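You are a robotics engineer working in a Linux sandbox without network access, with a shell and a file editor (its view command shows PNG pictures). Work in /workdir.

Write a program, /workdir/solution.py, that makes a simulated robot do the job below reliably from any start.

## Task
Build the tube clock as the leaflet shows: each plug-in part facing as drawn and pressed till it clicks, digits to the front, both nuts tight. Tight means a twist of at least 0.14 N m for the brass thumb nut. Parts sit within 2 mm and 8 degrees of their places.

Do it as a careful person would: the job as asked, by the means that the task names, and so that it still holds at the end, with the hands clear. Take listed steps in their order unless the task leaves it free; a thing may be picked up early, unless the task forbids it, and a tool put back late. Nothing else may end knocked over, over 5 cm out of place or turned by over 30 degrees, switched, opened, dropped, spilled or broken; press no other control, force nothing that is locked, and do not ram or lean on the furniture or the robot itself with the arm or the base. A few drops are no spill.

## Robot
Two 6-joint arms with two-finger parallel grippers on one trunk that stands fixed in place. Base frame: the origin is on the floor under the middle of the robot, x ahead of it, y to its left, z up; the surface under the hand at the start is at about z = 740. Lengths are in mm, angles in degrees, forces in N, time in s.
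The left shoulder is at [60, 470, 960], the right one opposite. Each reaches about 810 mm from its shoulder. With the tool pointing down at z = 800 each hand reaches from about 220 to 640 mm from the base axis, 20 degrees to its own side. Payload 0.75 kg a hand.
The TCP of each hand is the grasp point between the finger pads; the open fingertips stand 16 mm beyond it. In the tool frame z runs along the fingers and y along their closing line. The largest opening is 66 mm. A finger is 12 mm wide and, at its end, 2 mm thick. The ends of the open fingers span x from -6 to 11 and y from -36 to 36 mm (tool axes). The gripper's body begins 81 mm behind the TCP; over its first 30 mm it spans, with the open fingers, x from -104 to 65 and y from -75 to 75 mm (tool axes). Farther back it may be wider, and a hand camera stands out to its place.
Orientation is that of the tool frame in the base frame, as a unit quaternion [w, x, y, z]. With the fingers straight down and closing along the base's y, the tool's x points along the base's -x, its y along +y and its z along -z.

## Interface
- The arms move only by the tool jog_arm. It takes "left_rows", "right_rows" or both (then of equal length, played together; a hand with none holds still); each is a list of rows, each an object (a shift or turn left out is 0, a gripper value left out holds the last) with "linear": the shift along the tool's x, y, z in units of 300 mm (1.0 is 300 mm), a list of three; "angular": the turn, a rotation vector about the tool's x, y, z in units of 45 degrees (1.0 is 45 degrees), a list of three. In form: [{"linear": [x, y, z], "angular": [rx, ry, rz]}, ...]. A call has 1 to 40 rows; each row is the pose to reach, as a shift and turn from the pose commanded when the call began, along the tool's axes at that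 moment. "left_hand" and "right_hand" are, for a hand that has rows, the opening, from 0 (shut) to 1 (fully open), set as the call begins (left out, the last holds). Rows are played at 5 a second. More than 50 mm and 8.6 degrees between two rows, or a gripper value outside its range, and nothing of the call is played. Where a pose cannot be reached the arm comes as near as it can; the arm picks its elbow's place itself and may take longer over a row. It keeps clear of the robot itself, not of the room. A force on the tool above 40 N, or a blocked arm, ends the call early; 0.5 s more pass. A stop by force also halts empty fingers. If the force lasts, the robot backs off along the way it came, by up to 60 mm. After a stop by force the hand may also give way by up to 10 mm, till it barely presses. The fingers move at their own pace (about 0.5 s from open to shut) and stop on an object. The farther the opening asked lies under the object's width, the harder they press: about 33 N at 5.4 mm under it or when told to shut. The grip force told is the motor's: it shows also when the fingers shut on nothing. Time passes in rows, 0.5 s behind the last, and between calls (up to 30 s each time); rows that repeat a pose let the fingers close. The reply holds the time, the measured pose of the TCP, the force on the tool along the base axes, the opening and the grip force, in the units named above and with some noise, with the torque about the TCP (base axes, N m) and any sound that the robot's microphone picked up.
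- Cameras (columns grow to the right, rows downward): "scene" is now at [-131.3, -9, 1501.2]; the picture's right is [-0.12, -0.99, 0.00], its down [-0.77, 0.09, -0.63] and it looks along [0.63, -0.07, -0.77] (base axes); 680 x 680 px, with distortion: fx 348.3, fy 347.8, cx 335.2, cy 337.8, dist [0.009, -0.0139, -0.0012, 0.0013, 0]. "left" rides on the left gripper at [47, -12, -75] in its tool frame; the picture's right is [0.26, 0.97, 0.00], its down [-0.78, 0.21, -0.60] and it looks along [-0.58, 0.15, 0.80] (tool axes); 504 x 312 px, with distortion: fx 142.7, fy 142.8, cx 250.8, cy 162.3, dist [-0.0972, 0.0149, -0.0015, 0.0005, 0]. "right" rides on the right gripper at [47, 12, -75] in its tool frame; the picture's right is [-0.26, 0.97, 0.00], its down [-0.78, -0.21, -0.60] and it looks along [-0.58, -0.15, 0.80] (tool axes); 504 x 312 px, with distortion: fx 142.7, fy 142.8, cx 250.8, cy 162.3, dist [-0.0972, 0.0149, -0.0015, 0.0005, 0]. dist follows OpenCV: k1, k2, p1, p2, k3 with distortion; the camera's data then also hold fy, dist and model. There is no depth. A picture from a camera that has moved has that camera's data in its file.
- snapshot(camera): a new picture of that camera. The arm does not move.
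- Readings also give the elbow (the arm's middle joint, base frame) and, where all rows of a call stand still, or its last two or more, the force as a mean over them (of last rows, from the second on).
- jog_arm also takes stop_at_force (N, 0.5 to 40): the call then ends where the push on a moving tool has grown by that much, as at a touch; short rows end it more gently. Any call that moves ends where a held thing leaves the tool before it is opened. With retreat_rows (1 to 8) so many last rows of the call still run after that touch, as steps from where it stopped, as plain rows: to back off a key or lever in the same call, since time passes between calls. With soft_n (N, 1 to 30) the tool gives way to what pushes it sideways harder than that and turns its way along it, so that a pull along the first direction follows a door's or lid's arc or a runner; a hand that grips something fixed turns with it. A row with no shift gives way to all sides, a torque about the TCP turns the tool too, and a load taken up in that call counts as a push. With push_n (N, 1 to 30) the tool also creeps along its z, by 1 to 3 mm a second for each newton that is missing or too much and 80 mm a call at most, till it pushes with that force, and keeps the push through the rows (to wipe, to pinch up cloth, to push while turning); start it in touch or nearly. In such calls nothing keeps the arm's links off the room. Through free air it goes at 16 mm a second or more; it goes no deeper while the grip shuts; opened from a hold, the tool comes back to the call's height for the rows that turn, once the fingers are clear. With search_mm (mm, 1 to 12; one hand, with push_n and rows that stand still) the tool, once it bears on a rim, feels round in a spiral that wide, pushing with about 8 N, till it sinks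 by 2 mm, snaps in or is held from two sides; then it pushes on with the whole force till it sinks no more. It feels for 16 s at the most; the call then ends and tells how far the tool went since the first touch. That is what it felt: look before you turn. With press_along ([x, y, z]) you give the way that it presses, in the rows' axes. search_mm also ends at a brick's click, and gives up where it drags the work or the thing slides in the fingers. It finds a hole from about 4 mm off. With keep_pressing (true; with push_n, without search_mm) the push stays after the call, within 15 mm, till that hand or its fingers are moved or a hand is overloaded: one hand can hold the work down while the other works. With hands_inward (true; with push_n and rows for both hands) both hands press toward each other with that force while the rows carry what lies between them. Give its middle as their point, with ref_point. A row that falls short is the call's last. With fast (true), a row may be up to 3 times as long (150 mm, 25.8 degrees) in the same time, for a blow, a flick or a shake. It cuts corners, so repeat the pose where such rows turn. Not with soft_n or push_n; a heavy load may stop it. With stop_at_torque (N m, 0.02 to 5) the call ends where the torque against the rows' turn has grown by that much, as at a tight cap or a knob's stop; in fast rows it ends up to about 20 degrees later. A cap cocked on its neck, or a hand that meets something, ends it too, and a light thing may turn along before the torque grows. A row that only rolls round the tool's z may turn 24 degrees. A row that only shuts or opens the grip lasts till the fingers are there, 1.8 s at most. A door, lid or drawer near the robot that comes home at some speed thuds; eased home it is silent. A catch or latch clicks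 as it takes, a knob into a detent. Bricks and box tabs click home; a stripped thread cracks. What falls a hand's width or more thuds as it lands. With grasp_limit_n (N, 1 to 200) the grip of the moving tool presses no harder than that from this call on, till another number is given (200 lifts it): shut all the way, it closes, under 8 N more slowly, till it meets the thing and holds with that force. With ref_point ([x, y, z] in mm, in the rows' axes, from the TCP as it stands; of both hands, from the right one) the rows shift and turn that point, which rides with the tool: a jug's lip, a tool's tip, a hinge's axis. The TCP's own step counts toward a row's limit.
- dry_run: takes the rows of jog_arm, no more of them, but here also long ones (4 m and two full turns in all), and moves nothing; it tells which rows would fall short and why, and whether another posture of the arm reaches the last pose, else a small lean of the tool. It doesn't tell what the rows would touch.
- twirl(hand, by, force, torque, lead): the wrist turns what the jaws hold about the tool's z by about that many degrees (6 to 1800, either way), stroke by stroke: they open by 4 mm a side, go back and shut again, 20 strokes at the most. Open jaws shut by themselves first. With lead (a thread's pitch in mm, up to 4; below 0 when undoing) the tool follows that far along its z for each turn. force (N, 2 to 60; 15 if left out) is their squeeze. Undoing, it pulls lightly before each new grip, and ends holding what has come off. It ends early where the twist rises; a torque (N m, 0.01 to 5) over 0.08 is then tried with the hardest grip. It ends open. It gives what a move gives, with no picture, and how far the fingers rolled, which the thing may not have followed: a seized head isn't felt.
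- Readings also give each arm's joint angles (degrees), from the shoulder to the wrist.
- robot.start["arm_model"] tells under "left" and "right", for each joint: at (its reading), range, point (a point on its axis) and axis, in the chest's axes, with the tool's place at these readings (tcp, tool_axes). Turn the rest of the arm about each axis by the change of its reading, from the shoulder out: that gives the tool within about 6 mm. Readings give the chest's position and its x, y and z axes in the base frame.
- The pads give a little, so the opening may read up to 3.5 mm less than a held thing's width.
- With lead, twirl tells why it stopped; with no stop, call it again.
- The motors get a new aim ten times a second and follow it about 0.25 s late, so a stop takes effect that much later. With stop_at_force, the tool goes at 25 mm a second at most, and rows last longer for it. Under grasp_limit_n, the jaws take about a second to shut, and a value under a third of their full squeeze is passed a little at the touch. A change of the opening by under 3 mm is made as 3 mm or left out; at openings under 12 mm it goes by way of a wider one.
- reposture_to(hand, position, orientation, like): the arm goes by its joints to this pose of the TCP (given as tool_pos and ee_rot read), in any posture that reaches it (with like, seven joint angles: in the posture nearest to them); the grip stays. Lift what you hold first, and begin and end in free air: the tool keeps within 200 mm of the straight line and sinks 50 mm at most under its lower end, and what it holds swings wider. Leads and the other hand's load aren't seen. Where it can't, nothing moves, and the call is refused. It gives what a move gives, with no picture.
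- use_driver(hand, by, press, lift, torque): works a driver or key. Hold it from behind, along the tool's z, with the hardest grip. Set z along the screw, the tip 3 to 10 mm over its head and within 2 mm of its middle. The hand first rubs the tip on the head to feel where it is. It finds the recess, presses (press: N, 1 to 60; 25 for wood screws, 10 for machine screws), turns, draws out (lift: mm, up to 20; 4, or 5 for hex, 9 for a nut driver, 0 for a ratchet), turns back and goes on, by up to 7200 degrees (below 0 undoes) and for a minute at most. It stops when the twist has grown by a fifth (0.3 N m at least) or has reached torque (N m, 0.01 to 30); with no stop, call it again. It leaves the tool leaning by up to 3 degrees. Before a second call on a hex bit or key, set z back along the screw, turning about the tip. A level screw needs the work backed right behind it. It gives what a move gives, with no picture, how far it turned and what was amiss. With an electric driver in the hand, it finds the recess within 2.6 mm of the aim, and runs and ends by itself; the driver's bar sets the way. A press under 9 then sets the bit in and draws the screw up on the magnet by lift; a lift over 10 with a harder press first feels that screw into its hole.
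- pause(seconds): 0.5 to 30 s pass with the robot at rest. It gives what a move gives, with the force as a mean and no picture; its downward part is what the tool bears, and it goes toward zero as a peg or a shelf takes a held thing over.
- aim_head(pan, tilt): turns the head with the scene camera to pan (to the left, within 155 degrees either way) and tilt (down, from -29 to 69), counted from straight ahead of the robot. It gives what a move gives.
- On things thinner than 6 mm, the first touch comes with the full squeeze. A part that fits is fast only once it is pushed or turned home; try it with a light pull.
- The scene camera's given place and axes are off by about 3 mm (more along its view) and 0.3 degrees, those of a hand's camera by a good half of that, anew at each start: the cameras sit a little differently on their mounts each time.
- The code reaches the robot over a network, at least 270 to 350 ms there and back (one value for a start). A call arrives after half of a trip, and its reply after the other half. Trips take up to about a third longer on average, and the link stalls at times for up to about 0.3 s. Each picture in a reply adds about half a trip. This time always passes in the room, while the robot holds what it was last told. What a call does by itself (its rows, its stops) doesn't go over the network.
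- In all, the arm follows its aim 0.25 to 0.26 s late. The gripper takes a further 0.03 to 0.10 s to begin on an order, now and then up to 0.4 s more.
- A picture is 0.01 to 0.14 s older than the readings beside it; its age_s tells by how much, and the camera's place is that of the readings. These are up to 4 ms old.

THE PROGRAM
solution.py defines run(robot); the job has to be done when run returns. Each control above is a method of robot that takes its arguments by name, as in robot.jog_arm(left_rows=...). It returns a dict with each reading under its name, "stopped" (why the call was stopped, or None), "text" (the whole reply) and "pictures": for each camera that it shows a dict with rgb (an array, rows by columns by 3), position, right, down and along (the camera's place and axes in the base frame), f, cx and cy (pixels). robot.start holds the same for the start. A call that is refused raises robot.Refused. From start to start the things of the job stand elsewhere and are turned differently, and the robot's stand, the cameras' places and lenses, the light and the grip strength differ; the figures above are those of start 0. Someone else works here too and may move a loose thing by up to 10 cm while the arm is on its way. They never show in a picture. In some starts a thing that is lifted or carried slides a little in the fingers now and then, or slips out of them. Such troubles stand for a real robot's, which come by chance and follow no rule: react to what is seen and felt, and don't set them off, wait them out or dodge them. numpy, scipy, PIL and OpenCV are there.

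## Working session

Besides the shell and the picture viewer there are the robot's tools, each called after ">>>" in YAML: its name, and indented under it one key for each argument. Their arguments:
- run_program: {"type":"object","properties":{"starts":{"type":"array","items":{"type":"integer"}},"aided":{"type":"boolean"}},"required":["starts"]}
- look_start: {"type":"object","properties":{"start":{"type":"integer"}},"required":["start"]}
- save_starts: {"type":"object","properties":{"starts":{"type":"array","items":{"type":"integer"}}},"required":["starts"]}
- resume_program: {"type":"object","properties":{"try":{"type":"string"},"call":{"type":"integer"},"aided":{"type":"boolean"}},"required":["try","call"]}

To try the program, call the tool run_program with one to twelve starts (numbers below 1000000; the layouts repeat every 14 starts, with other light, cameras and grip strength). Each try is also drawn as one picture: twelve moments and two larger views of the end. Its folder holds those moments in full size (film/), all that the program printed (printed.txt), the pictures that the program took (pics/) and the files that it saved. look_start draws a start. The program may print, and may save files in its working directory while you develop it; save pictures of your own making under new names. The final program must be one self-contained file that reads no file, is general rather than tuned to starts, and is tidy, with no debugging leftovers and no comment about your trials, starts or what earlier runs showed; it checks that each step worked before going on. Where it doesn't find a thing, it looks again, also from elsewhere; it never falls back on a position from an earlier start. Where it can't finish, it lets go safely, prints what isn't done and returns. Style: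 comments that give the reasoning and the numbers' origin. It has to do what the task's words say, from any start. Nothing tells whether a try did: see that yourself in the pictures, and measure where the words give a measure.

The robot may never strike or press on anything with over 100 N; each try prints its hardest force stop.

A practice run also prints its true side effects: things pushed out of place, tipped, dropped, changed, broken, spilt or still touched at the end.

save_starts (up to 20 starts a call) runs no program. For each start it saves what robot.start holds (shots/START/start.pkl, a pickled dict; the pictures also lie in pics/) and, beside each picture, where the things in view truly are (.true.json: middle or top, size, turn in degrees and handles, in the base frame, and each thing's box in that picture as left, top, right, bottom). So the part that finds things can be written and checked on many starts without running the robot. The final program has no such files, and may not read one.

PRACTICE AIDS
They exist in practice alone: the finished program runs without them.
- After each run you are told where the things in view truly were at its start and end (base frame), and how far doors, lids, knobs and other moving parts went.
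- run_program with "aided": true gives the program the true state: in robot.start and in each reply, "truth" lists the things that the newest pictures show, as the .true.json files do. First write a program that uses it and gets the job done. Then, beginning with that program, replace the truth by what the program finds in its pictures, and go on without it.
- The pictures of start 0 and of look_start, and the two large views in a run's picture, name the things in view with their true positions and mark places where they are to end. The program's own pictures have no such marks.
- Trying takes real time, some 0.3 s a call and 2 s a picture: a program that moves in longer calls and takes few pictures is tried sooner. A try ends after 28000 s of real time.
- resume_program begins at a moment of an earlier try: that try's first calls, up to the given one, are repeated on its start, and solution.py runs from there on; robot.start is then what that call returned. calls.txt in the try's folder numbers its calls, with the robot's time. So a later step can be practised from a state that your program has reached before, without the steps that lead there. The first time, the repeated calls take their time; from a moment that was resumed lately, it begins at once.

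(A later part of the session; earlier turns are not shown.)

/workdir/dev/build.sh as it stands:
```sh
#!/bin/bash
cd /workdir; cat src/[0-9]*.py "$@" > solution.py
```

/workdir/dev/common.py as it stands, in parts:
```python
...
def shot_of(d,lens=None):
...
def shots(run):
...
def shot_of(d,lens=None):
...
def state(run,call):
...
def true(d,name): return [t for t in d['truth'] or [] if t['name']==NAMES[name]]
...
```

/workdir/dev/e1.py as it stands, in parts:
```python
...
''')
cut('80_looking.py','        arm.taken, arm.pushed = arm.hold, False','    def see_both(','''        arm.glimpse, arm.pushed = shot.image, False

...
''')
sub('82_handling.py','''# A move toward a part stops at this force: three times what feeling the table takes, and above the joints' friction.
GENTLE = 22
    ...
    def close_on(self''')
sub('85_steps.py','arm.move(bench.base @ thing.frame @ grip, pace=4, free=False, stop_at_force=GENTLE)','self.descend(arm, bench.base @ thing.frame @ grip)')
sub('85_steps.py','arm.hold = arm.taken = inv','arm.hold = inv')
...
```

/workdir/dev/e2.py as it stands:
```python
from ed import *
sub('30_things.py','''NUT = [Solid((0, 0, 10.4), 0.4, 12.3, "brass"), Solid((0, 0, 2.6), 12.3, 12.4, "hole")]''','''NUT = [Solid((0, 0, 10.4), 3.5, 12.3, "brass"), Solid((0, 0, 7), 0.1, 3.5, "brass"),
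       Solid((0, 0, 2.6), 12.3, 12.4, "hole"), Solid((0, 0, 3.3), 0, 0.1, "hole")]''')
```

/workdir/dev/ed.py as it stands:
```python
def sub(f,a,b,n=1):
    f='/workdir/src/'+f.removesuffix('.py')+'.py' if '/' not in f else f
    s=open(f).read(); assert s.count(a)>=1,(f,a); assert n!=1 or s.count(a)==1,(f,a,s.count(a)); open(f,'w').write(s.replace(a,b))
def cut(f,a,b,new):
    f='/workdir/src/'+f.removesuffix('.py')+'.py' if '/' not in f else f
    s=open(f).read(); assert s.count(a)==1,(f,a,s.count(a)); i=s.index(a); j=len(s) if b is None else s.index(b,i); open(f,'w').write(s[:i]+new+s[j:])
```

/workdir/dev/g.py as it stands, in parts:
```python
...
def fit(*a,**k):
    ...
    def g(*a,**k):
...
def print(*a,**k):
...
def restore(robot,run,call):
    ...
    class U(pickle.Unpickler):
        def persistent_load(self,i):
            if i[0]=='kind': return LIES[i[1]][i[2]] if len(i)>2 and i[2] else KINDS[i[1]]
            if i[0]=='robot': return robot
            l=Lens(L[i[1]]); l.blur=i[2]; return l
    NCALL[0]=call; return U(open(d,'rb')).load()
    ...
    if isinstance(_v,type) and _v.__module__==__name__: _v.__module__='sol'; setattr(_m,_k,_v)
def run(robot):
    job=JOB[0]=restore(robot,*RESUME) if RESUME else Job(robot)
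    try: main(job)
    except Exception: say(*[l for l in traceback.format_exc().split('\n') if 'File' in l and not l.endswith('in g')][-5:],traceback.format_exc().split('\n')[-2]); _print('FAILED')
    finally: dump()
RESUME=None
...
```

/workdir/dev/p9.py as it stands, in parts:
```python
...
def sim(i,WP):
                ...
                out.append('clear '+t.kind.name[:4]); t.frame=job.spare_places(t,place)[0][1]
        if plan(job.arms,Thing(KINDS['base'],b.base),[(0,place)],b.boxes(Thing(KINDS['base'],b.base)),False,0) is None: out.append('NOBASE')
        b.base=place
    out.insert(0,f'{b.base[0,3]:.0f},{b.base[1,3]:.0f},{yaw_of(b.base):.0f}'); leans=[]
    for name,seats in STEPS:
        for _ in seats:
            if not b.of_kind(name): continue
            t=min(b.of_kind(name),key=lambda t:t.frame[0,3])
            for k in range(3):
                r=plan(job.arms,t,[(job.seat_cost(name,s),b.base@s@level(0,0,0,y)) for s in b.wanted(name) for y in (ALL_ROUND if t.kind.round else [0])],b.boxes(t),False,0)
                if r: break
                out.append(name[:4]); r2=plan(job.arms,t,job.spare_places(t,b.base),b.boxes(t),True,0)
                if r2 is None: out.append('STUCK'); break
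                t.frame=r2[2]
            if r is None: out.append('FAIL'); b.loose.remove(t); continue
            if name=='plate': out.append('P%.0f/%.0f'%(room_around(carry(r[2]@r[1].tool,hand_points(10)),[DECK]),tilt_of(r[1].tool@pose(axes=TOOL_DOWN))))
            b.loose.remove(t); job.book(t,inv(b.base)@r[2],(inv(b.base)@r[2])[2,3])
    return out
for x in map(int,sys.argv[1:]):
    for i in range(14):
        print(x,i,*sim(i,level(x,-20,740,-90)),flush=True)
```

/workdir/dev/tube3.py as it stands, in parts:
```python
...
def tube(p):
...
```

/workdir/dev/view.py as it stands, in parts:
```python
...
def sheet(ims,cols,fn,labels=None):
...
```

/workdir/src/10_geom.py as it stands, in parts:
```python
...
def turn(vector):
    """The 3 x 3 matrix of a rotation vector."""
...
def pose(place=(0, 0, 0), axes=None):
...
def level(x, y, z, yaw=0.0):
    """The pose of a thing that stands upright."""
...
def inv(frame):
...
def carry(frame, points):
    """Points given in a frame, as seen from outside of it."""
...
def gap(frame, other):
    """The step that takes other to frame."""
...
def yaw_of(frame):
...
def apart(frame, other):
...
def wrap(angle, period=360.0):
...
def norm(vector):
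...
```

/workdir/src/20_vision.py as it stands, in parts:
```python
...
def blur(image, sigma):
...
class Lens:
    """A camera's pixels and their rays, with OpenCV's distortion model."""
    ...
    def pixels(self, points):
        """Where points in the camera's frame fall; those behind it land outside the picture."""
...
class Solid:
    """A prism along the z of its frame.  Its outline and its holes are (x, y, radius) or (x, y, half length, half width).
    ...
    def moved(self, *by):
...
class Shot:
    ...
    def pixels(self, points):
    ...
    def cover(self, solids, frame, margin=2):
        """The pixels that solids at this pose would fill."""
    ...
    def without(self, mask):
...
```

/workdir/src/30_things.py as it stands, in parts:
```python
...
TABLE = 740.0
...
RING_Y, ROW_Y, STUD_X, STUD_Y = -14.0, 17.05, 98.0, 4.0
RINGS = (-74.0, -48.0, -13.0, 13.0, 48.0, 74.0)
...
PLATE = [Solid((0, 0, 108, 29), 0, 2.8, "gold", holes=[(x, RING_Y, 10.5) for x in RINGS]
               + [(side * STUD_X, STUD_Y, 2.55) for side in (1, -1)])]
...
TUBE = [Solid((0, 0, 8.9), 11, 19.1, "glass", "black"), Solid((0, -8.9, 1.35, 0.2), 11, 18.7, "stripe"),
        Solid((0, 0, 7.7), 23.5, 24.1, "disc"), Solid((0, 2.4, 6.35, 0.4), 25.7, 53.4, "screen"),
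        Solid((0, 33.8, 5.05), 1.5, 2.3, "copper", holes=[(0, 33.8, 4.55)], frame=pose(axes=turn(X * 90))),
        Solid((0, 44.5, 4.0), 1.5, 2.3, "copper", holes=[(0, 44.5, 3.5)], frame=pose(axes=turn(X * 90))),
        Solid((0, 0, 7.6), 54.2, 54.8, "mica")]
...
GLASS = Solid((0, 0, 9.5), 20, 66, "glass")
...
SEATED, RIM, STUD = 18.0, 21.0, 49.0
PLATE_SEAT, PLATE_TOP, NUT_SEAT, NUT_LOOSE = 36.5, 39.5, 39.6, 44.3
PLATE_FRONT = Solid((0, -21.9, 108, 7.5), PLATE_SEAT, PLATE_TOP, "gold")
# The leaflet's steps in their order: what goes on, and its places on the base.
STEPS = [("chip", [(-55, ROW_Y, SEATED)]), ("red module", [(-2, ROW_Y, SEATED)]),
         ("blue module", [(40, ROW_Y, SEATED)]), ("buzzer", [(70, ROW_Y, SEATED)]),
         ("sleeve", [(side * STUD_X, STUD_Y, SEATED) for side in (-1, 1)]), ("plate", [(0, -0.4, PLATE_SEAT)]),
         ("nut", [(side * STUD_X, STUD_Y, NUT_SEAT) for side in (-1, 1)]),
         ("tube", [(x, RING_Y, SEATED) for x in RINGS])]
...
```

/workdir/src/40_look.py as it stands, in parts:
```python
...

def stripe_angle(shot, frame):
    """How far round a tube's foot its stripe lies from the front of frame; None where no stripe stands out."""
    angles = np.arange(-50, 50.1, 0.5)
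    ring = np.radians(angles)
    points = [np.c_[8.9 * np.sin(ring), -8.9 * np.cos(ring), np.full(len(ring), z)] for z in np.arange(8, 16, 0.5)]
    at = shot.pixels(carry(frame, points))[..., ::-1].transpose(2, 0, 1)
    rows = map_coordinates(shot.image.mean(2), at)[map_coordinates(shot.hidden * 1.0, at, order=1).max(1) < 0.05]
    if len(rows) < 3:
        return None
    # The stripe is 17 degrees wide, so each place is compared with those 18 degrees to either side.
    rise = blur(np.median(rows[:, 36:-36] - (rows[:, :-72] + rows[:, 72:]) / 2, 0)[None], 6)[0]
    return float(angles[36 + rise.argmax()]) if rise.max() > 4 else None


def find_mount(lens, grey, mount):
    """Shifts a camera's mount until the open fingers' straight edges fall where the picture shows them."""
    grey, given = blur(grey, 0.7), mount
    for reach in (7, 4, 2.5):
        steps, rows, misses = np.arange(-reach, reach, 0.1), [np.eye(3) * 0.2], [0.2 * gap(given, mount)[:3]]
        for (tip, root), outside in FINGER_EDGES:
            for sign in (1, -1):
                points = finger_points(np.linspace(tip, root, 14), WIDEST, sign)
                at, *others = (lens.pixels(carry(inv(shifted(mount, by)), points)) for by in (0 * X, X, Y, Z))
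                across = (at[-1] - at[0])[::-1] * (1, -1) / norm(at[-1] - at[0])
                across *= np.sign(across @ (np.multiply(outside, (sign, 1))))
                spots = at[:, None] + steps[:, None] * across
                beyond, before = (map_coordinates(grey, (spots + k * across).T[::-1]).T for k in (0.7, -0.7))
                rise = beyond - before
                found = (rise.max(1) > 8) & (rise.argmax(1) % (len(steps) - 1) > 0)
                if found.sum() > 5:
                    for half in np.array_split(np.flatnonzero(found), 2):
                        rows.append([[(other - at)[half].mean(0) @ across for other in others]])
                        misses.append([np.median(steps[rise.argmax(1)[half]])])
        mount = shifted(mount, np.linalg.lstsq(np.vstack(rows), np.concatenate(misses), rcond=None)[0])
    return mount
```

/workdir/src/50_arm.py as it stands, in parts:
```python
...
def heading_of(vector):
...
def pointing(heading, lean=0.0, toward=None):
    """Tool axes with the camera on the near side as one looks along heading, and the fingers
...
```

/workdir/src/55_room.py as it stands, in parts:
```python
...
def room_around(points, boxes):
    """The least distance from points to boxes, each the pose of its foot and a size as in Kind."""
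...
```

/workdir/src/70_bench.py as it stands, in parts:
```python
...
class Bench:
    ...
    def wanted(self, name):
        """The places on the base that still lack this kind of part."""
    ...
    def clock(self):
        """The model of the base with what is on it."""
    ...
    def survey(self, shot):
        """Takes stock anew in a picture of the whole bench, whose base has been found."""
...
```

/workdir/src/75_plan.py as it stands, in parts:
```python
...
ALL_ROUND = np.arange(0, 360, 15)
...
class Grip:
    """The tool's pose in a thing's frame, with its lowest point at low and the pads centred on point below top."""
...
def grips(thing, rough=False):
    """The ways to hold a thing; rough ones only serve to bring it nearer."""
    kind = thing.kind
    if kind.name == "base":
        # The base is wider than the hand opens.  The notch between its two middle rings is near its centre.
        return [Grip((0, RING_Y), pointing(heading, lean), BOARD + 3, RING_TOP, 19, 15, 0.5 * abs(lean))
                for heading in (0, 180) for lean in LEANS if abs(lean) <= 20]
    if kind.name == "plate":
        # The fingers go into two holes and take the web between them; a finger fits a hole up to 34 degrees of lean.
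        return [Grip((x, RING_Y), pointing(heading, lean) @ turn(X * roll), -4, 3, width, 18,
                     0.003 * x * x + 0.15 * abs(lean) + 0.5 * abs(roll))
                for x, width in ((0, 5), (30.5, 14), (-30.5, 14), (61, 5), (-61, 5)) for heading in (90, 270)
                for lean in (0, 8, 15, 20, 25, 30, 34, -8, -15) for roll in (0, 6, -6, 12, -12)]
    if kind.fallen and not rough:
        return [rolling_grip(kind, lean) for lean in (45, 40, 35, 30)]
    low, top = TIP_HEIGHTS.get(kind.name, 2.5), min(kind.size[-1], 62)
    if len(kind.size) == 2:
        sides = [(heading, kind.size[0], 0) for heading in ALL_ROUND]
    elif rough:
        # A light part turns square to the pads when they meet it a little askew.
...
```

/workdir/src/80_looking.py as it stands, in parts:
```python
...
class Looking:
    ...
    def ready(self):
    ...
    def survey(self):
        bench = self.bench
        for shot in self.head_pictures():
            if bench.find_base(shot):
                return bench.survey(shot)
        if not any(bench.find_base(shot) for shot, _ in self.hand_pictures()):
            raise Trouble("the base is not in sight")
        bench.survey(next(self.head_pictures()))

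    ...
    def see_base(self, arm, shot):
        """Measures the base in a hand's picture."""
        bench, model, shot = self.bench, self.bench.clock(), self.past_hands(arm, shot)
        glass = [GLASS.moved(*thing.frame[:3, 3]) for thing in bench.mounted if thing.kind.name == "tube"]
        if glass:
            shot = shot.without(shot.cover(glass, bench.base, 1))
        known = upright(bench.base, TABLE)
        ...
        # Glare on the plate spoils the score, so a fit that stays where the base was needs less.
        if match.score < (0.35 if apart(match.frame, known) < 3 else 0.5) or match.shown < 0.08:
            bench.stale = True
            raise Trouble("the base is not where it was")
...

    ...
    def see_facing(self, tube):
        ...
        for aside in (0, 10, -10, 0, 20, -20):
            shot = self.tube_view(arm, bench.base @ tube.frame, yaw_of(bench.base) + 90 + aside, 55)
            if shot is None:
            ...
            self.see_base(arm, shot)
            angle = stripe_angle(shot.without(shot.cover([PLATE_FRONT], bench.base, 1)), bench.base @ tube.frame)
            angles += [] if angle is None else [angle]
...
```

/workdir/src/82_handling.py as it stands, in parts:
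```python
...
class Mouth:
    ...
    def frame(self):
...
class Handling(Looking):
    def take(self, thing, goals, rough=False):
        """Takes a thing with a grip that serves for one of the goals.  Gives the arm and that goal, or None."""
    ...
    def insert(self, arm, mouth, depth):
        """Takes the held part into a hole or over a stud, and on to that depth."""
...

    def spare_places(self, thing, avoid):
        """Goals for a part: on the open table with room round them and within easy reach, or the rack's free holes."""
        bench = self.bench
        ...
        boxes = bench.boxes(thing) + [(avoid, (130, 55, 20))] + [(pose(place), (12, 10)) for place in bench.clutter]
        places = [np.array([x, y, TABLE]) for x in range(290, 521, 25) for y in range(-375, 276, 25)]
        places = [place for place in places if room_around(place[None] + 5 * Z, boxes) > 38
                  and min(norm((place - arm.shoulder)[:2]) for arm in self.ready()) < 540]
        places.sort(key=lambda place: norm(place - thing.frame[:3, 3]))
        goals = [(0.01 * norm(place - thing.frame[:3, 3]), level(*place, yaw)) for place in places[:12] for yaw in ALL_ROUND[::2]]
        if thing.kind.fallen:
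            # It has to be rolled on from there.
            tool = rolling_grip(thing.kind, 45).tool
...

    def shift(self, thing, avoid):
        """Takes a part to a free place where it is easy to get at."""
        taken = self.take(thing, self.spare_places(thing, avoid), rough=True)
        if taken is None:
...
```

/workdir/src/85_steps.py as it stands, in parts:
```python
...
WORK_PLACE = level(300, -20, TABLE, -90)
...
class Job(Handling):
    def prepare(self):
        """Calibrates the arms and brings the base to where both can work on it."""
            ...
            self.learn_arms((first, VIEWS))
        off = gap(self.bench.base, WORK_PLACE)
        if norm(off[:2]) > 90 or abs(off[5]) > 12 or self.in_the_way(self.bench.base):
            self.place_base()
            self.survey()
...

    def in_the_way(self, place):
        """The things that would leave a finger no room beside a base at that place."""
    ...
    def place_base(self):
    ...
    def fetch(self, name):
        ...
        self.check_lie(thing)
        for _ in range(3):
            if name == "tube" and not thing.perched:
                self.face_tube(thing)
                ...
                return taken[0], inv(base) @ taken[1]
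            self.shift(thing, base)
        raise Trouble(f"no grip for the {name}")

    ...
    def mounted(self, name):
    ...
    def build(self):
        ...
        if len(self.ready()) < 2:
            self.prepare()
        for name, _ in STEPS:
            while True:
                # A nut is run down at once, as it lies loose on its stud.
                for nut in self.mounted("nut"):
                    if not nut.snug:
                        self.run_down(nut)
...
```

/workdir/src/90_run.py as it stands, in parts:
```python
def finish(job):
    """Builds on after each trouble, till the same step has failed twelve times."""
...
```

View /workdir/v/a.png

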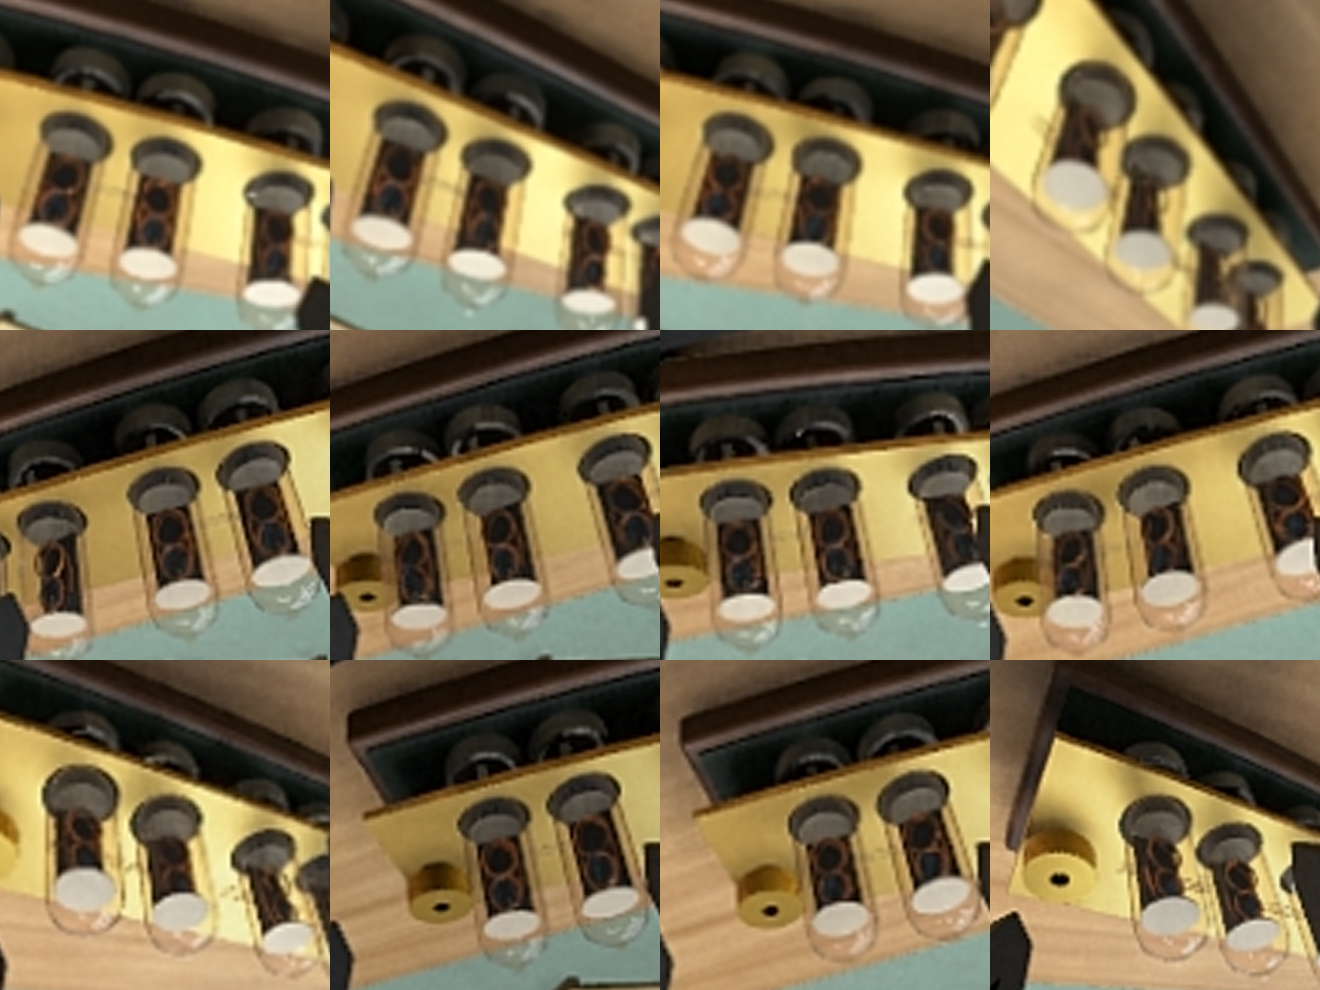

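```bash
cd /workdir/dev; export OMP_NUM_THREADS=1; cat > d6.py <<'EOF'
from common import *
S=shots('052')
UP=TUBE[2:]
def truey(d,B,x):
    p=carry(B,(x,-14,50)); t=min(true(d,'tube'),key=lambda t:norm(p[:2]-t['centre'][:2])); return wrap(t['yaw']-true(d,'base')[0]['yaw'])
def meas(d,x,model=UP,doubt=(0.5,0.5,0.5,0.7,0.7,20)):
    sh=shot_of(d); B=d['info'][3]; F=B@level(x,-14,18)
    own=sh.cover([Solid((0,0,7),20,55,'glass')],F,0)
    for o in RINGS:
        if o!=x:
            G=B@level(o,-14,18); c=sh.cover(UP,G,1); sh=sh.without(c if apart(G,sh.camera)<apart(F,sh.camera) else c&~own)
    m=max((fit(sh,model,F@level(0,0,0,y),doubt,(1,0,0),rounds=5,judged=0.3) for y in (-15,0,15)),key=score_of)
    return wrap(yaw_of(m.frame)-yaw_of(B)),m
if __name__=='__main__':
    R={}
    for i,d in enumerate(S):
        x,aside,lean,B=d['info']; y,m=meas(d,x); R.setdefault((aside,lean),[]).append('%5.1f(%.2f)'%(y-truey(d,B,x),m.score))
    for k,v in R.items(): print(k,*v)
EOF
python d6.py
```

```text
(0, 35)   5.8(0.76)  -0.1(0.64)  -1.9(0.69)   2.7(0.63)  -1.2(0.83)   0.7(0.81)
(12, 35)   8.1(0.78)   2.6(0.63)  -6.2(0.65)   0.4(0.61) -11.7(0.79)   1.7(0.74)
(-12, 35)   2.8(0.80)   0.4(0.63)  -6.0(0.54)  -5.8(0.63)  -0.1(0.80)  -0.7(0.80)
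(0, 30)  -6.2(0.78) -19.5(0.56) -13.1(0.57)  -3.6(0.67) -20.2(0.00) -13.1(0.66)
(40, 25)  -0.9(0.71)  -0.2(0.62) -29.0(0.00) -34.2(0.14)  -0.7(0.62)   4.6(0.64)
(-40, 25)  -8.4(0.67)   1.3(0.51)   1.1(0.50)  -4.8(0.39) -16.6(0.00)   4.3(0.61)
```

```bash
cd /workdir/dev; export OMP_NUM_THREADS=1; cat > d7.py <<'EOF'
from d6 import *
ims=[];lab=[]
angles=np.arange(-60,60.1,.5); ring=np.radians(angles)
for i,d in enumerate(S):
    x,aside,lean,B=d['info']
    if lean!=35: continue
    sh=shot_of(d); F=B@level(x,-14,18)
    pts=[np.c_[8.9*np.sin(ring),-8.9*np.cos(ring),np.full(len(ring),z)] for z in np.arange(16,-2,-0.15)]
    at=sh.pixels(carry(F,pts))[...,::-1].transpose(2,0,1)
    im=np.dstack([map_coordinates(sh.image[...,c],at) for c in range(3)])*3; t=truey(d,B,x)
    im[:6,int(120+2*t)]=(255,0,0); im[-6:,int(120+2*t)]=(255,0,0)
    for z in (6,8,10,12): im[int((16-z)/.15),:8]=(0,255,0)
    ims.append(im); lab.append(f'{x:.0f} {aside}')
sheet(ims,6,'/workdir/v/a.png',lab)
EOF
python d7.py
```

```text
(no output)
```

View /workdir/v/a.png

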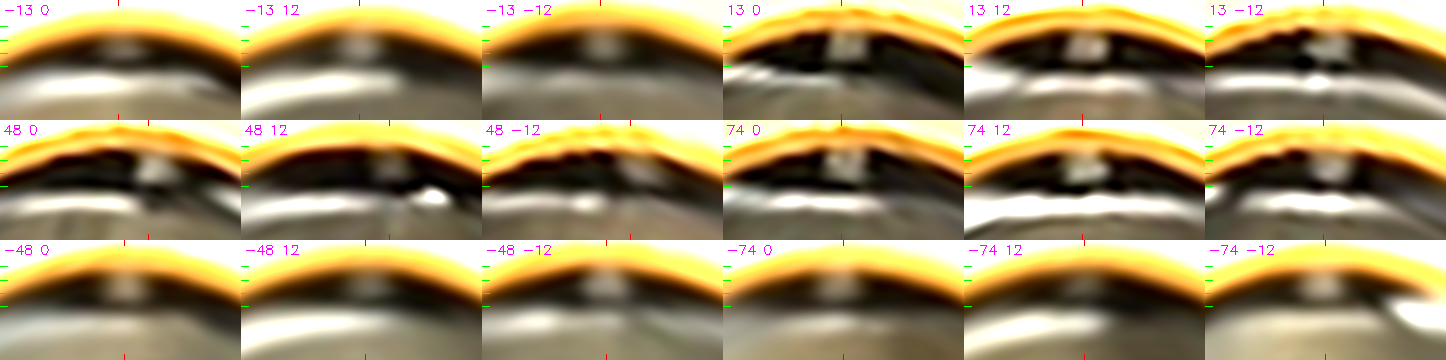

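```bash
cd /workdir/dev; export OMP_NUM_THREADS=1; cat > /tmp/e3.py <<'EOF'
import sys; sys.path.insert(0,'/workdir/dev')
from ed import *
cut('40_look','def stripe_angle(','def find_mount','''def stripe_angle(shot, frame):
    """How far round a mounted tube's foot its stripe lies from the front of frame; None where no stripe stands out.

    The foot shows from 5 mm up, where its ring ends, to where the plate's edge hides it, 15.4 mm before its axis.
    """
    eye, plate = (inv(frame) @ shot.camera)[:3, 3], PLATE_SEAT - SEATED
    angles = wrap(heading_of(eye) + 90) / 2 + np.arange(-50, 50.1, 0.5)
    x, y = 8.9 * np.sin(np.radians(angles)), -8.9 * np.cos(np.radians(angles))
    top = plate + (eye[2] - plate) * (y + 15.4) / (eye[1] + 15.4)
    at = shot.pixels(carry(frame, [np.c_[x, y, (top + 5) / 2 + up] for up in (-0.5, 0, 0.5, 1)])).transpose(2, 0, 1)[::-1]
    if map_coordinates(shot.hidden, at, order=0).any():
        return None
    # The plate's gold has little blue in it.  The stripe is 17 degrees wide, so each place is compared with those
    # 18 degrees to either side.
    row = blur(map_coordinates(shot.image[..., 2], at).mean(0)[None], 6)[0]
    rise = row[36:-36] - (row[:-72] + row[72:]) / 2
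    plain = rise[rise.argmax()] > 6 and row[36 + rise.argmax()] > max(row[rise.argmax()], row[72 + rise.argmax()]) + 3
    return float(angles[36 + rise.argmax()]) if plain else None


''')
sub('30_things','''PLATE_FRONT = Solid((0, -21.9, 108, 7.5), PLATE_SEAT, PLATE_TOP, "gold")
''','')
sub('80_looking','''stripe_angle(shot.without(shot.cover([PLATE_FRONT], bench.base, 1)), bench.base @ tube.frame)''','''stripe_angle(shot, bench.base @ tube.frame)''')
sub('80_looking','''yaw_of(bench.base) + 90 + aside, 55)''','''yaw_of(bench.base) + 90 + aside, 35)''')
EOF
python /tmp/e3.py; cat > d8.py <<'EOF'
from d6 import *
for i,d in enumerate(S):
    x,aside,lean,B=d['info']
    if lean<30: continue
    sh=shot_of(d); out=[]
    for o in RINGS:
        F=B@level(o,-14,18); az=wrap(heading_of((inv(F)@sh.camera)[:3,3])+90)
        if abs(az)<32:
            a=stripe_angle(sh,F); out.append(('*' if o==x else '')+f'{o:.0f}@{az:.0f}:'+('None' if a is None else '%.1f'%(a-truey(d,B,o))))
    print(i,d['side'][0],lean,*out)
EOF
python d8.py
```

```text
0 l 35 -48@23:-0.1 -13@6:2.7 13@-7:1.6 48@-23:2.9
1 l 35 -48@31:1.6 -13@17:0.5 13@5:0.9 48@-12:0.9 74@-24:2.1
2 l 35 -74@22:-1.6 -48@10:0.2 -13@-6:2.0 13@-18:2.1 48@-31:None
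3 l 30 -48@23:0.5 -13@7:0.4 13@-6:0.3 48@-23:0.6
6 r 35 -48@24:3.7 -13@8:2.4 13@-6:2.7 48@-23:4.2
7 r 35 -48@32:0.8 -13@18:1.5 13@6:4.1 48@-10:1.9 74@-22:0.2
8 r 35 -74@24:-0.2 -48@12:2.0 -13@-5:4.4 13@-17:2.8 48@-32:2.2
9 r 30 -48@24:5.3 -13@7:5.6 13@-6:4.0 48@-22:-0.2
12 r 35 -13@23:3.8 13@11:1.5 48@-6:3.4 74@-18:2.3
13 r 35 -13@32:0.8 13@22:0.5 48@7:0.9 74@-5:0.9
14 r 35 -48@27:0.7 -13@12:4.2 13@-0:3.4 48@-17:5.1 74@-28:4.7
15 r 30 -13@24:2.8 13@12:2.3 48@-6:3.5 74@-19:4.7
18 r 35 13@23:0.5 48@7:-0.5 74@-6:2.6
19 r 35 48@19:-0.7 74@6:2.1
20 r 35 -13@23:2.7 13@12:2.5 48@-5:3.5 74@-17:3.9
21 r 30 13@24:4.5 48@8:0.4 74@-5:3.3
24 l 35 -74@19:0.6 -48@7:0.9 -13@-11:2.2 13@-22:1.3
25 l 35 -74@28:0.6 -48@17:2.2 -13@1:0.9 13@-12:2.1 48@-27:1.6
26 l 35 -74@5:-0.5 -48@-7:0.4 -13@-22:1.8
27 l 30 -74@19:0.5 -48@7:-0.2 -13@-11:-2.4 13@-23:3.1
30 l 35 *-74@5:-2.6 -48@-8:-0.6 -13@-24:0.4
31 l 35 *-74@18:-0.9 -48@6:1.0 -13@-11:-2.0 13@-23:0.6
32 l 35 *-74@-7:-0.8 -48@-19:0.6
33 l 30 *-74@6:0.2 -48@-7:1.3 -13@-25:2.2
```

```bash
cd /workdir/dev; export OMP_NUM_THREADS=1; cat > d9.py <<'EOF'
from d6 import *
R={}
job=state('051_start19',1046); clock=job.bench.clock()
PL=[s.moved(0,-0.4,36.5) for s in PLATE]
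for i,d in enumerate(S):
    x,aside,lean,B=d['info']
    if lean<35: continue
    sh=shot_of(d); glass=sh.cover([GLASS.moved(o,-14,18) for o in RINGS],B,1)
    mb=fit(sh.without(glass|sh.cover(PL,B,2)),clock,B,(1,1,.3,.1,.1,.3),(1,0))
    mp=fit(sh.without(glass),PL,B,(1,1,.3,.1,.1,.3),(1,0))
    line=[i,d['side'][0],'base %.2f'%(inv(B)@mb.frame)[0,3],'plate %.2f'%(inv(B)@mp.frame)[0,3]]
    for o in RINGS:
        F=B@level(o,-14,18); az=wrap(heading_of((inv(F)@sh.camera)[:3,3])+90)
        if abs(az)<20:
            t=truey(d,B,o)
            mt=fit(sh,TUBE[2:],F,(.6,.6,.3,.5,.5,0.1),(1,0))
            hole=[Solid((0,0,13,14),18.5,21.3,'gold',holes=[(0,0,10.5)]),Solid((0,0,8.9),11,19.1,'shade','black')]+TUBE[2:]
            mh=fit(sh,hole,F,(.6,.6,.3,.3,.3,0.1),(1,0))
            line.append('t%.2f'%(inv(F)@mt.frame)[0,3])
            for k,G in dict(plain=F,base=mb.frame@level(o,-14,18),plate=mp.frame@level(o,-14,18),tube=mt.frame,hole=mh.frame).items():
                a=stripe_angle(sh,G)
                if a is not None: R.setdefault((k,d['side']),[]).append(a-t)
    print(*line)
for k,v in sorted(R.items()): print(k,len(v),'%.1f %.1f'%(np.mean(v),np.std(v)))
EOF
python d9.py
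```

```text
0 l base 0.23 plate -0.02 t0.15 t0.28
1 l base 0.11 plate -0.02 t0.03 t0.11 t-0.07
2 l base 0.24 plate -0.15 t-0.19 t0.19 t0.33
6 r base -0.40 plate 0.24 t0.21 t0.34
7 r base -0.15 plate -0.01 t0.08 t0.28 t0.01
8 r base -0.15 plate -0.18 t0.07 t0.36 t0.43
12 r base 0.22 plate 0.01 t0.16 t-0.11 t0.50
13 r base -0.13 plate 0.10 t-0.60 t0.15
14 r base -0.56 plate 0.14 t0.24 t0.35 t0.32
18 r base 0.22 plate -0.00 t-0.38 t0.21
19 r base 0.02 plate 0.26 t-0.51 t-0.01
20 r base -0.37 plate -0.36 t0.18 t-0.18 t0.43
24 l base 0.17 plate -0.22 t-0.15 t0.03 t0.26
25 l base 0.33 plate -0.08 t-0.11 t0.18 t0.35
26 l base 0.23 plate -0.39 t-0.13 t-0.03
30 l base 0.18 plate -0.49 t-0.30 t-0.16
31 l base 0.34 plate -0.14 t-0.30 t-0.06 t0.24
32 l base 0.22 plate -0.70 t-0.12 t-0.06
('base', 'left') 23 -0.9 1.5
('base', 'right') 23 3.6 2.9
('hole', 'left') 23 0.5 1.1
('hole', 'right') 23 1.6 1.5
('plain', 'left') 23 0.6 1.3
('plain', 'right') 23 2.5 1.4
('plate', 'left') 23 2.0 1.2
('plate', 'right') 23 2.7 1.8
('tube', 'left') 23 0.4 1.1
('tube', 'right') 23 1.7 1.6
```

```bash
cd /workdir/dev; export OMP_NUM_THREADS=1; cat > /tmp/e4.py <<'EOF'
import sys; sys.path.insert(0,'/workdir/dev')
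from ed import *
sub('80_looking','''        if match.score < (0.35 if apart(match.frame, known) < 3 else 0.5) or match.shown < 0.08:
''','''        if match.score < (0.35 if apart(match.frame, known) < 3 else 0.5) or match.shown < 0.03:
''')
EOF
python /tmp/e4.py; cat > x.py <<'EOF'
RESUME=('051_start19',1046)
EOF
./build.sh dev/g.py dev/x.py; python show.py 051_start19 3 1 66 72 73; python - <<'EOF'
from common import *
S=shots('051_start19'); job=state('051_start19',391)
for i in (66,72,73):
    d=S[i]; sh=shot_of(d); sh=sh.without(sh.cover(PLATE,d['camera']@inv(d['mount'])@d['held'][1]))
    m=fit(sh,job.bench.clock(),d['base'],(4,4,1.5,.5,.5,3),(3,1.2,0)); print(i,m.score,m.shown,m.area,gap(m.frame,d['base']))
EOF
```

```text
66 0.8537185043096542 0.04650350817844918 590.9549560546875 [-0.5   0.68  0.2  -0.05  0.32 -0.2 ]
72 0.8974587693810463 0.7389082311529389 9397.0654296875 [ 0.35 -0.16 -0.32 -0.04  0.17 -0.26]
73 0.8148442804813385 0.6181186922218366 9795.4814453125 [-0.38 -0.57  0.14 -0.1  -0.07  0.14]
```

View /workdir/v/a.png

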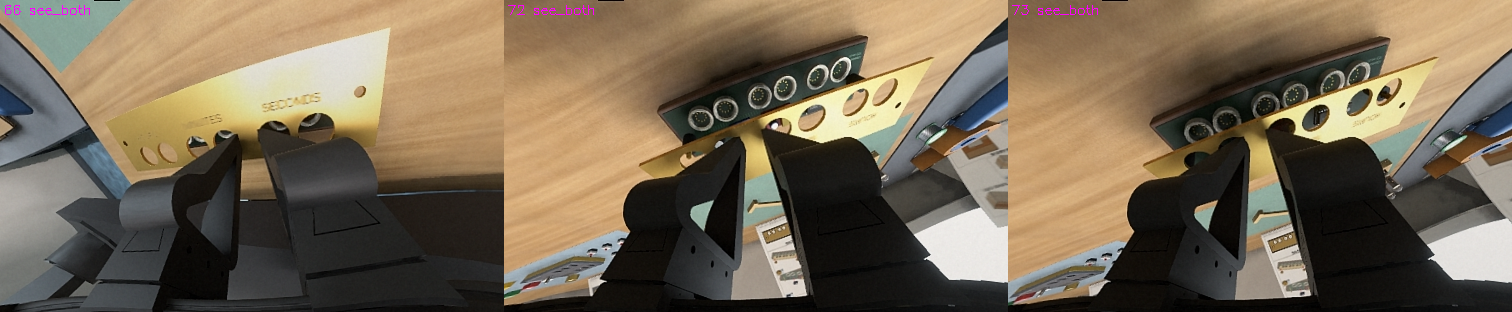

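>>> resume_program:
  try: "051_start19"
  call: 1046
  aided: true

```text
start 19: the program ran to its end; ended at 2472 s after 2 calls; force stops 0; side effects: none; picture: runs/053_start19/film.png
truly, at the start (base frame, mm): clock base middle [381.0, -23.0, 764.0], turned -128.0 degrees; gold cover plate middle [590.0, -56.0, 753.0], turned -125.0 degrees; black sleeve middle [598.0, -293.0, 749.0], turned 41.0 degrees; black sleeve middle [364.0, -167.0, 749.0], turned 25.0 degrees; controller chip middle [604.0, -338.0, 744.0], turned -71.0 degrees; red power module middle [290.0, -180.0, 748.0], turned -41.0 degrees; blue timer module middle [423.0, -166.0, 746.0], turned 158.0 degrees; round buzzer middle [415.0, -336.0, 746.0], turned 66.0 degrees; brass thumb nut middle [512.0, -305.0, 746.0], turned -75.0 degrees; brass thumb nut middle [554.0, -211.0, 746.0], turned -55.0 degrees; digit tube middle [548.0, 200.0, 778.0], turned -71.0 degrees; digit tube middle [557.0, 155.0, 778.0], turned -93.0 degrees; digit tube middle [566.0, 110.0, 778.0], turned -54.0 degrees; digit tube middle [600.0, 210.0, 778.0], turned -84.0 degrees; digit tube middle [608.0, 165.0, 778.0], turned -67.0 degrees; digit tube middle [617.0, 119.0, 778.0], turned -107.0 degrees
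truly, at the end (base frame, mm): clock base middle [292.0, -14.0, 764.0], turned -97.0 degrees; gold cover plate middle [292.0, -14.0, 778.0], turned -97.0 degrees; black sleeve middle [284.0, -110.0, 767.0], turned 48.0 degrees; brass thumb nut middle [284.0, -110.0, 786.0], turned -57.0 degrees; brass thumb nut middle [308.0, 82.0, 786.0], turned -43.0 degrees; digit tube middle [280.0, 1.0, 791.0], turned -98.0 degrees; digit tube middle [276.0, -25.0, 791.0], turned -98.0 degrees; digit tube middle [272.0, -60.0, 791.0], turned -83.0 degrees; digit tube middle [269.0, -85.0, 791.0], turned -98.0 degrees; digit tube middle [284.0, 36.0, 791.0], turned -95.0 degrees; digit tube middle [287.0, 61.0, 791.0], turned -97.0 degrees; key switch middle [483.0, -451.0, 748.0], turned -81.0 degrees; key switch middle [483.0, -503.0, 748.0], turned -97.0 degrees; key switch middle [483.0, -555.0, 748.0], turned -86.0 degrees; key switch middle [545.0, -451.0, 748.0], turned -100.0 degrees; green solder spool middle [542.0, 390.0, 754.0], turned -75.0 degrees
FAILED
```

```bash
cd /workdir; cat runs/053_start19/out.txt | cut -c1-600
```

```text
survey #0 base err [3.8 0.8 0.0] -0.2  rack 
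== align call 1048
  File "solution.py", line 2505, in finish   File "solution.py", line 2488, in build   File "solution.py", line 2611, in <lambda>   File "solution.py", line 2638, in save   File "solution.py", line 2633, in persistent_id IndexError: list index out of range
```

```bash
cd /workdir/dev; python - <<'EOF'
import sys; sys.path.insert(0,'/workdir/dev')
from ed import *
sub('/workdir/dev/g.py',"""            l=Lens(L[i[1]]); l.blur=i[2]; return l""","""            if not isinstance(L[i[1]],Lens): L[i[1]]=Lens(L[i[1]])
            L[i[1]].blur=i[2]; return L[i[1]]""")
sub('75_plan','''        # The fingers go into two holes and take the web between them; a finger fits a hole up to 34 degrees of lean.
        return [Grip((x, RING_Y), pointing(heading, lean) @ turn(X * roll), -4, 3, width, 18,
                     0.003 * x * x + 0.15 * abs(lean) + 0.5 * abs(roll))''','''        # The fingers go into two holes and take the web between them; a finger fits a hole up to 34 degrees of lean.
        # From behind and without a lean, the camera sees little of the base past the plate.
        return [Grip((x, RING_Y), pointing(heading, lean) @ turn(X * roll), -4, 3, width, 18,
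                     0.003 * x * x + 0.15 * abs(lean) + 0.5 * abs(roll) + 0.5 * max(10 - lean, 0) * (heading == 270))''')
EOF
./build.sh dev/g.py dev/x.py
```

```text
(no output)
```

>>> resume_program:
  try: "051_start19"
  call: 1046
  aided: true

```text
start 19: the program ran to its end; ended at 2596 s after 51 calls; force stops 0; side effects: none; picture: runs/054_start19/film.png
truly, at the start (base frame, mm): clock base middle [381.0, -23.0, 764.0], turned -128.0 degrees; gold cover plate middle [590.0, -56.0, 753.0], turned -125.0 degrees; black sleeve middle [598.0, -293.0, 749.0], turned 41.0 degrees; black sleeve middle [364.0, -167.0, 749.0], turned 25.0 degrees; controller chip middle [604.0, -338.0, 744.0], turned -71.0 degrees; red power module middle [290.0, -180.0, 748.0], turned -41.0 degrees; blue timer module middle [423.0, -166.0, 746.0], turned 158.0 degrees; round buzzer middle [415.0, -336.0, 746.0], turned 66.0 degrees; brass thumb nut middle [512.0, -305.0, 746.0], turned -75.0 degrees; brass thumb nut middle [554.0, -211.0, 746.0], turned -55.0 degrees; digit tube middle [548.0, 200.0, 778.0], turned -71.0 degrees; digit tube middle [557.0, 155.0, 778.0], turned -93.0 degrees; digit tube middle [566.0, 110.0, 778.0], turned -54.0 degrees; digit tube middle [600.0, 210.0, 778.0], turned -84.0 degrees; digit tube middle [608.0, 165.0, 778.0], turned -67.0 degrees; digit tube middle [617.0, 119.0, 778.0], turned -107.0 degrees
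truly, at the end (base frame, mm): clock base middle [292.0, -14.0, 764.0], turned -97.0 degrees; gold cover plate middle [292.0, -13.0, 778.0], turned -97.0 degrees; black sleeve middle [284.0, -110.0, 767.0], turned 48.0 degrees; brass thumb nut middle [284.0, -110.0, 786.0], turned -57.0 degrees; brass thumb nut middle [308.0, 82.0, 786.0], turned -43.0 degrees; digit tube middle [280.0, 1.0, 791.0], turned -98.0 degrees; digit tube middle [276.0, -25.0, 791.0], turned -98.0 degrees; digit tube middle [272.0, -59.0, 791.0], turned -101.0 degrees; digit tube middle [269.0, -85.0, 791.0], turned -98.0 degrees; digit tube middle [284.0, 36.0, 791.0], turned -95.0 degrees; digit tube middle [287.0, 62.0, 791.0], turned -97.0 degrees; key switch middle [483.0, -451.0, 748.0], turned -81.0 degrees; key switch middle [483.0, -503.0, 748.0], turned -97.0 degrees; key switch middle [483.0, -555.0, 748.0], turned -86.0 degrees; key switch middle [545.0, -451.0, 748.0], turned -100.0 degrees; green solder spool middle [542.0, 390.0, 754.0], turned -75.0 degrees
truly, parts that move: brown shipping carton right bottom flap turns from 90 (shut) to 0 (open) degrees: -0 at the start, -0 to -0 on the way, -0 at the end; brown shipping carton back bottom flap turns from 90 (shut) to 0 (open) degrees: 0 at the start, 0 to 0 on the way, 0 at the end
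tube: 1 degrees from the front
tube: 2 degrees from the front
tube: 0 degrees from the front
tube: 1 degrees from the front
tube: 3 degrees from the front
tube: 1 degrees from the front
The clock is built.
```

```bash
cd /workdir; cat runs/054_start19/out.txt | cut -c1-200
```

```text
survey #0 base err [3.8 0.8 0.0] -0.2  rack 
== align call 1048
  facing #1 1 views -0.64 true err [3.3 0.4 -0.5] 0.6
>> tube: 1 degrees from the front call 1052 cpu 2
== align call 1052
  facing #2 1 views 2.46 true err [4.2 1.4 -0.7] 0.5
>> tube: 2 degrees from the front call 1057 cpu 3
== align call 1057
  facing #5 3 views 18.11 true err [3.6 1.4 -0.8] -14.5
   HEARD pop 1074
   HEARD snap 1075
   press 10.0 F [1.4 1.4 16.2] moved [0.1 -0.1 -0.2] z 18.1
  facing #7 1 views 0.18 true err [3.4 0.8 -0.7] 3.6
>> tube: 0 degrees from the front call 1083 cpu 9
== align call 1083
  facing #8 1 views 0.79 true err [3.4 0.3 -0.9] 0.7
>> tube: 1 degrees from the front call 1087 cpu 10
== align call 1087
  facing #9 1 views 2.51 true err [4.3 0.2 -0.6] -2.4
>> tube: 3 degrees from the front call 1092 cpu 12
== align call 1092
  facing #10 1 views -0.89 true err [4.8 -0.2 -0.7] -0.6
>> tube: 1 degrees from the front call 1096 cpu 13
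== recover call 1097 last shot #10 last scores 0.86 0.85 0.84 0.85

>> The clock is built. call 1097 cpu 13
```

```bash
cd /workdir/dev; export OMP_NUM_THREADS=1; cat > /tmp/e5.py <<'EOF'
import sys; sys.path.insert(0,'/workdir/dev')
from ed import *
sub('82_handling','''    def spare_places(self, thing, avoid):
        """Goals for a part: on the open table with room round them and within easy reach, or the rack's free holes."""''','''    def spare_places(self, thing, avoid, toward=None):
        """Goals for a part: on the open table with room round them and within easy reach, or the rack's free holes.

        Those near the part come first, or else those near the pose that it is to be brought toward.
        """''')
sub('82_handling','''        places.sort(key=lambda place: norm(place - thing.frame[:3, 3]))
        goals = [(0.01 * norm(place - thing.frame[:3, 3]), level(*place, yaw)) for place in places[:12] for yaw in ALL_ROUND[::2]]
''','''        ends = [thing.frame] if toward is None else [thing.frame, toward]
        places = [place for end in ends for place in sorted(places, key=lambda place: apart(pose(place), end))[:12]]
        goals = [(0.02 * apart(pose(place), ends[-1]), level(*place, yaw)) for place in places for yaw in ALL_ROUND[::2]]
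''')
sub('82_handling','''    def shift(self, thing, avoid):
        """Takes a part to a free place where it is easy to get at."""
        taken = self.take(thing, self.spare_places(thing, avoid), rough=True)''','''    def shift(self, thing, avoid, toward=None):
        """Takes a part to a free place where it is easy to get at."""
        taken = self.take(thing, self.spare_places(thing, avoid, toward), rough=True)''')
sub('85_steps','''        for _ in range(3):
            if name == "tube" and not thing.perched:''','''        for shifts in range(4):
            if name == "tube" and not thing.perched:''')
sub('85_steps','''            self.shift(thing, base)
''','''            # If a handier place does not help, it may take the other arm to reach the seat.
            self.shift(thing, base, base @ bench.wanted(name)[0] if shifts else None)
''')
sub('85_steps','''        off = gap(self.bench.base, WORK_PLACE)
        if norm(off[:2]) > 90 or abs(off[5]) > 12 or self.in_the_way(self.bench.base):
''','''        if self.astray(0) or self.in_the_way(self.bench.base):
''')
sub('85_steps','''    def in_the_way(self, place):''','''    def astray(self, more):
        """Whether the base is too far from the work place or too near the deck; more widens the limits."""
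        off = gap(self.bench.base, WORK_PLACE)
        return norm(off[:2]) > 90 + more or abs(off[5]) > 12 + more or off[0] < -10 - more

    def in_the_way(self, place):''')
sub('85_steps','''            self.prepare()
        for name, _ in STEPS:''','''            self.prepare()
        elif self.astray(15) and not self.mounted("plate"):
            # Someone has moved the base; once the plate is on, there is no taking it by its rings.
            self.place_base()
            self.survey()
        for name, _ in STEPS:''')
open('/workdir/src/90_run.py','a').write('''

def run(robot):
    finish(Job(robot))
''')
EOF
python /tmp/e5.py; sed -i 's/r2=plan(job.arms,t,job.spare_places(t,b.base),/r2=plan(job.arms,t,job.spare_places(t,b.base,b.base@b.wanted(name)[0] if k else None),/; s/for k in range(3):/for k in range(4):/; s/for i in range(14):/for i in (1,8,12,13):/' p9.py; timeout 500 python p9.py 300 325; : > x.py; ./build.sh dev/g.py
```

```text
300 1 300,-20,-90 red  blue P12/23
300 8 300,-20,-90 red  blue slee P12/23
300 12 300,-20,-90 clear chip clear blue slee P12/20
300 13 300,-20,-90 clear slee chip red  P20/19 tube
325 1 325,-20,-90 red  blue P21/34
325 8 325,-20,-90 red  blue slee P28/30
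325 12 385,40,-80 clear buzz slee slee slee slee FAIL P83/25 nut nut nut nut FAIL
325 13 370,-20,-90 chip red  P76/26 tube
```

```bash
cd /workdir/dev; export OMP_NUM_THREADS=1; cat > /tmp/e6.py <<'EOF'
import sys; sys.path.insert(0,'/workdir/dev')
from ed import *
cut('82_handling','''    def spare_places(self''','''        bench = self.bench
        if thing.kind.name == "tube":
            holes''','''    def spare_places(self, thing, avoid, hand_over=False):
        """Goals for a part: on the open table with room round them, or the rack's free holes.

        They are near the part and within easy reach of an arm; to hand it over, they are as near as can be to both.
        """
''')
cut('82_handling','''        places = [np.array([x, y, TABLE]) for x in range(290''','''        if thing.kind.fallen:
            # It has''','''        places = []
        for place in (np.array([x, y, TABLE]) for x in range(290, 521, 25) for y in range(-375, 276, 25)):
            near, far = sorted(norm((place - arm.shoulder)[:2]) for arm in self.ready() * 2)[::len(self.ready()) * 2 - 1]
            if room_around(place[None] + 5 * Z, boxes) > 38 and (hand_over or near < 540):
                places.append((0.05 * far if hand_over else 0.01 * norm(place - thing.frame[:3, 3]), place))
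        goals = [(cost, level(*place, yaw)) for cost, place in sorted(places, key=first_of)[:12] for yaw in ALL_ROUND[::2]]
''')
sub('82_handling','''            near, far = sorted(norm((place - arm.shoulder)[:2]) for arm in self.ready() * 2)[::len(self.ready()) * 2 - 1]
            if room_around(place[None] + 5 * Z, boxes) > 38 and (hand_over or near < 540):
                places.append((0.05 * far if hand_over''','''            reaches = [norm((place - arm.shoulder)[:2]) for arm in self.ready()]
            if room_around(place[None] + 5 * Z, boxes) > 38 and (hand_over or min(reaches) < 540):
                places.append((0.05 * max(reaches) if hand_over''')
sub('82_handling','def shift(self, thing, avoid, toward=None):','def shift(self, thing, avoid, hand_over=False):')
sub('82_handling','self.spare_places(thing, avoid, toward), rough','self.spare_places(thing, avoid, hand_over), rough')
sub('85_steps','self.shift(thing, base, base @ bench.wanted(name)[0] if shifts else None)','self.shift(thing, base, hand_over=shifts == 1)')
EOF
python /tmp/e6.py; sed -i 's/b.base@b.wanted(name)\[0\] if k else None/k==1/' p9.py; timeout 500 python p9.py 325; ./build.sh dev/g.py
```

```text
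325 1 325,-20,-90 red  blue P21/34
325 8 325,-20,-90 red  blue slee P28/30
325 12 385,40,-80 clear buzz slee slee P83/25 nut nut
325 13 370,-20,-90 chip red  P76/26 tube
```

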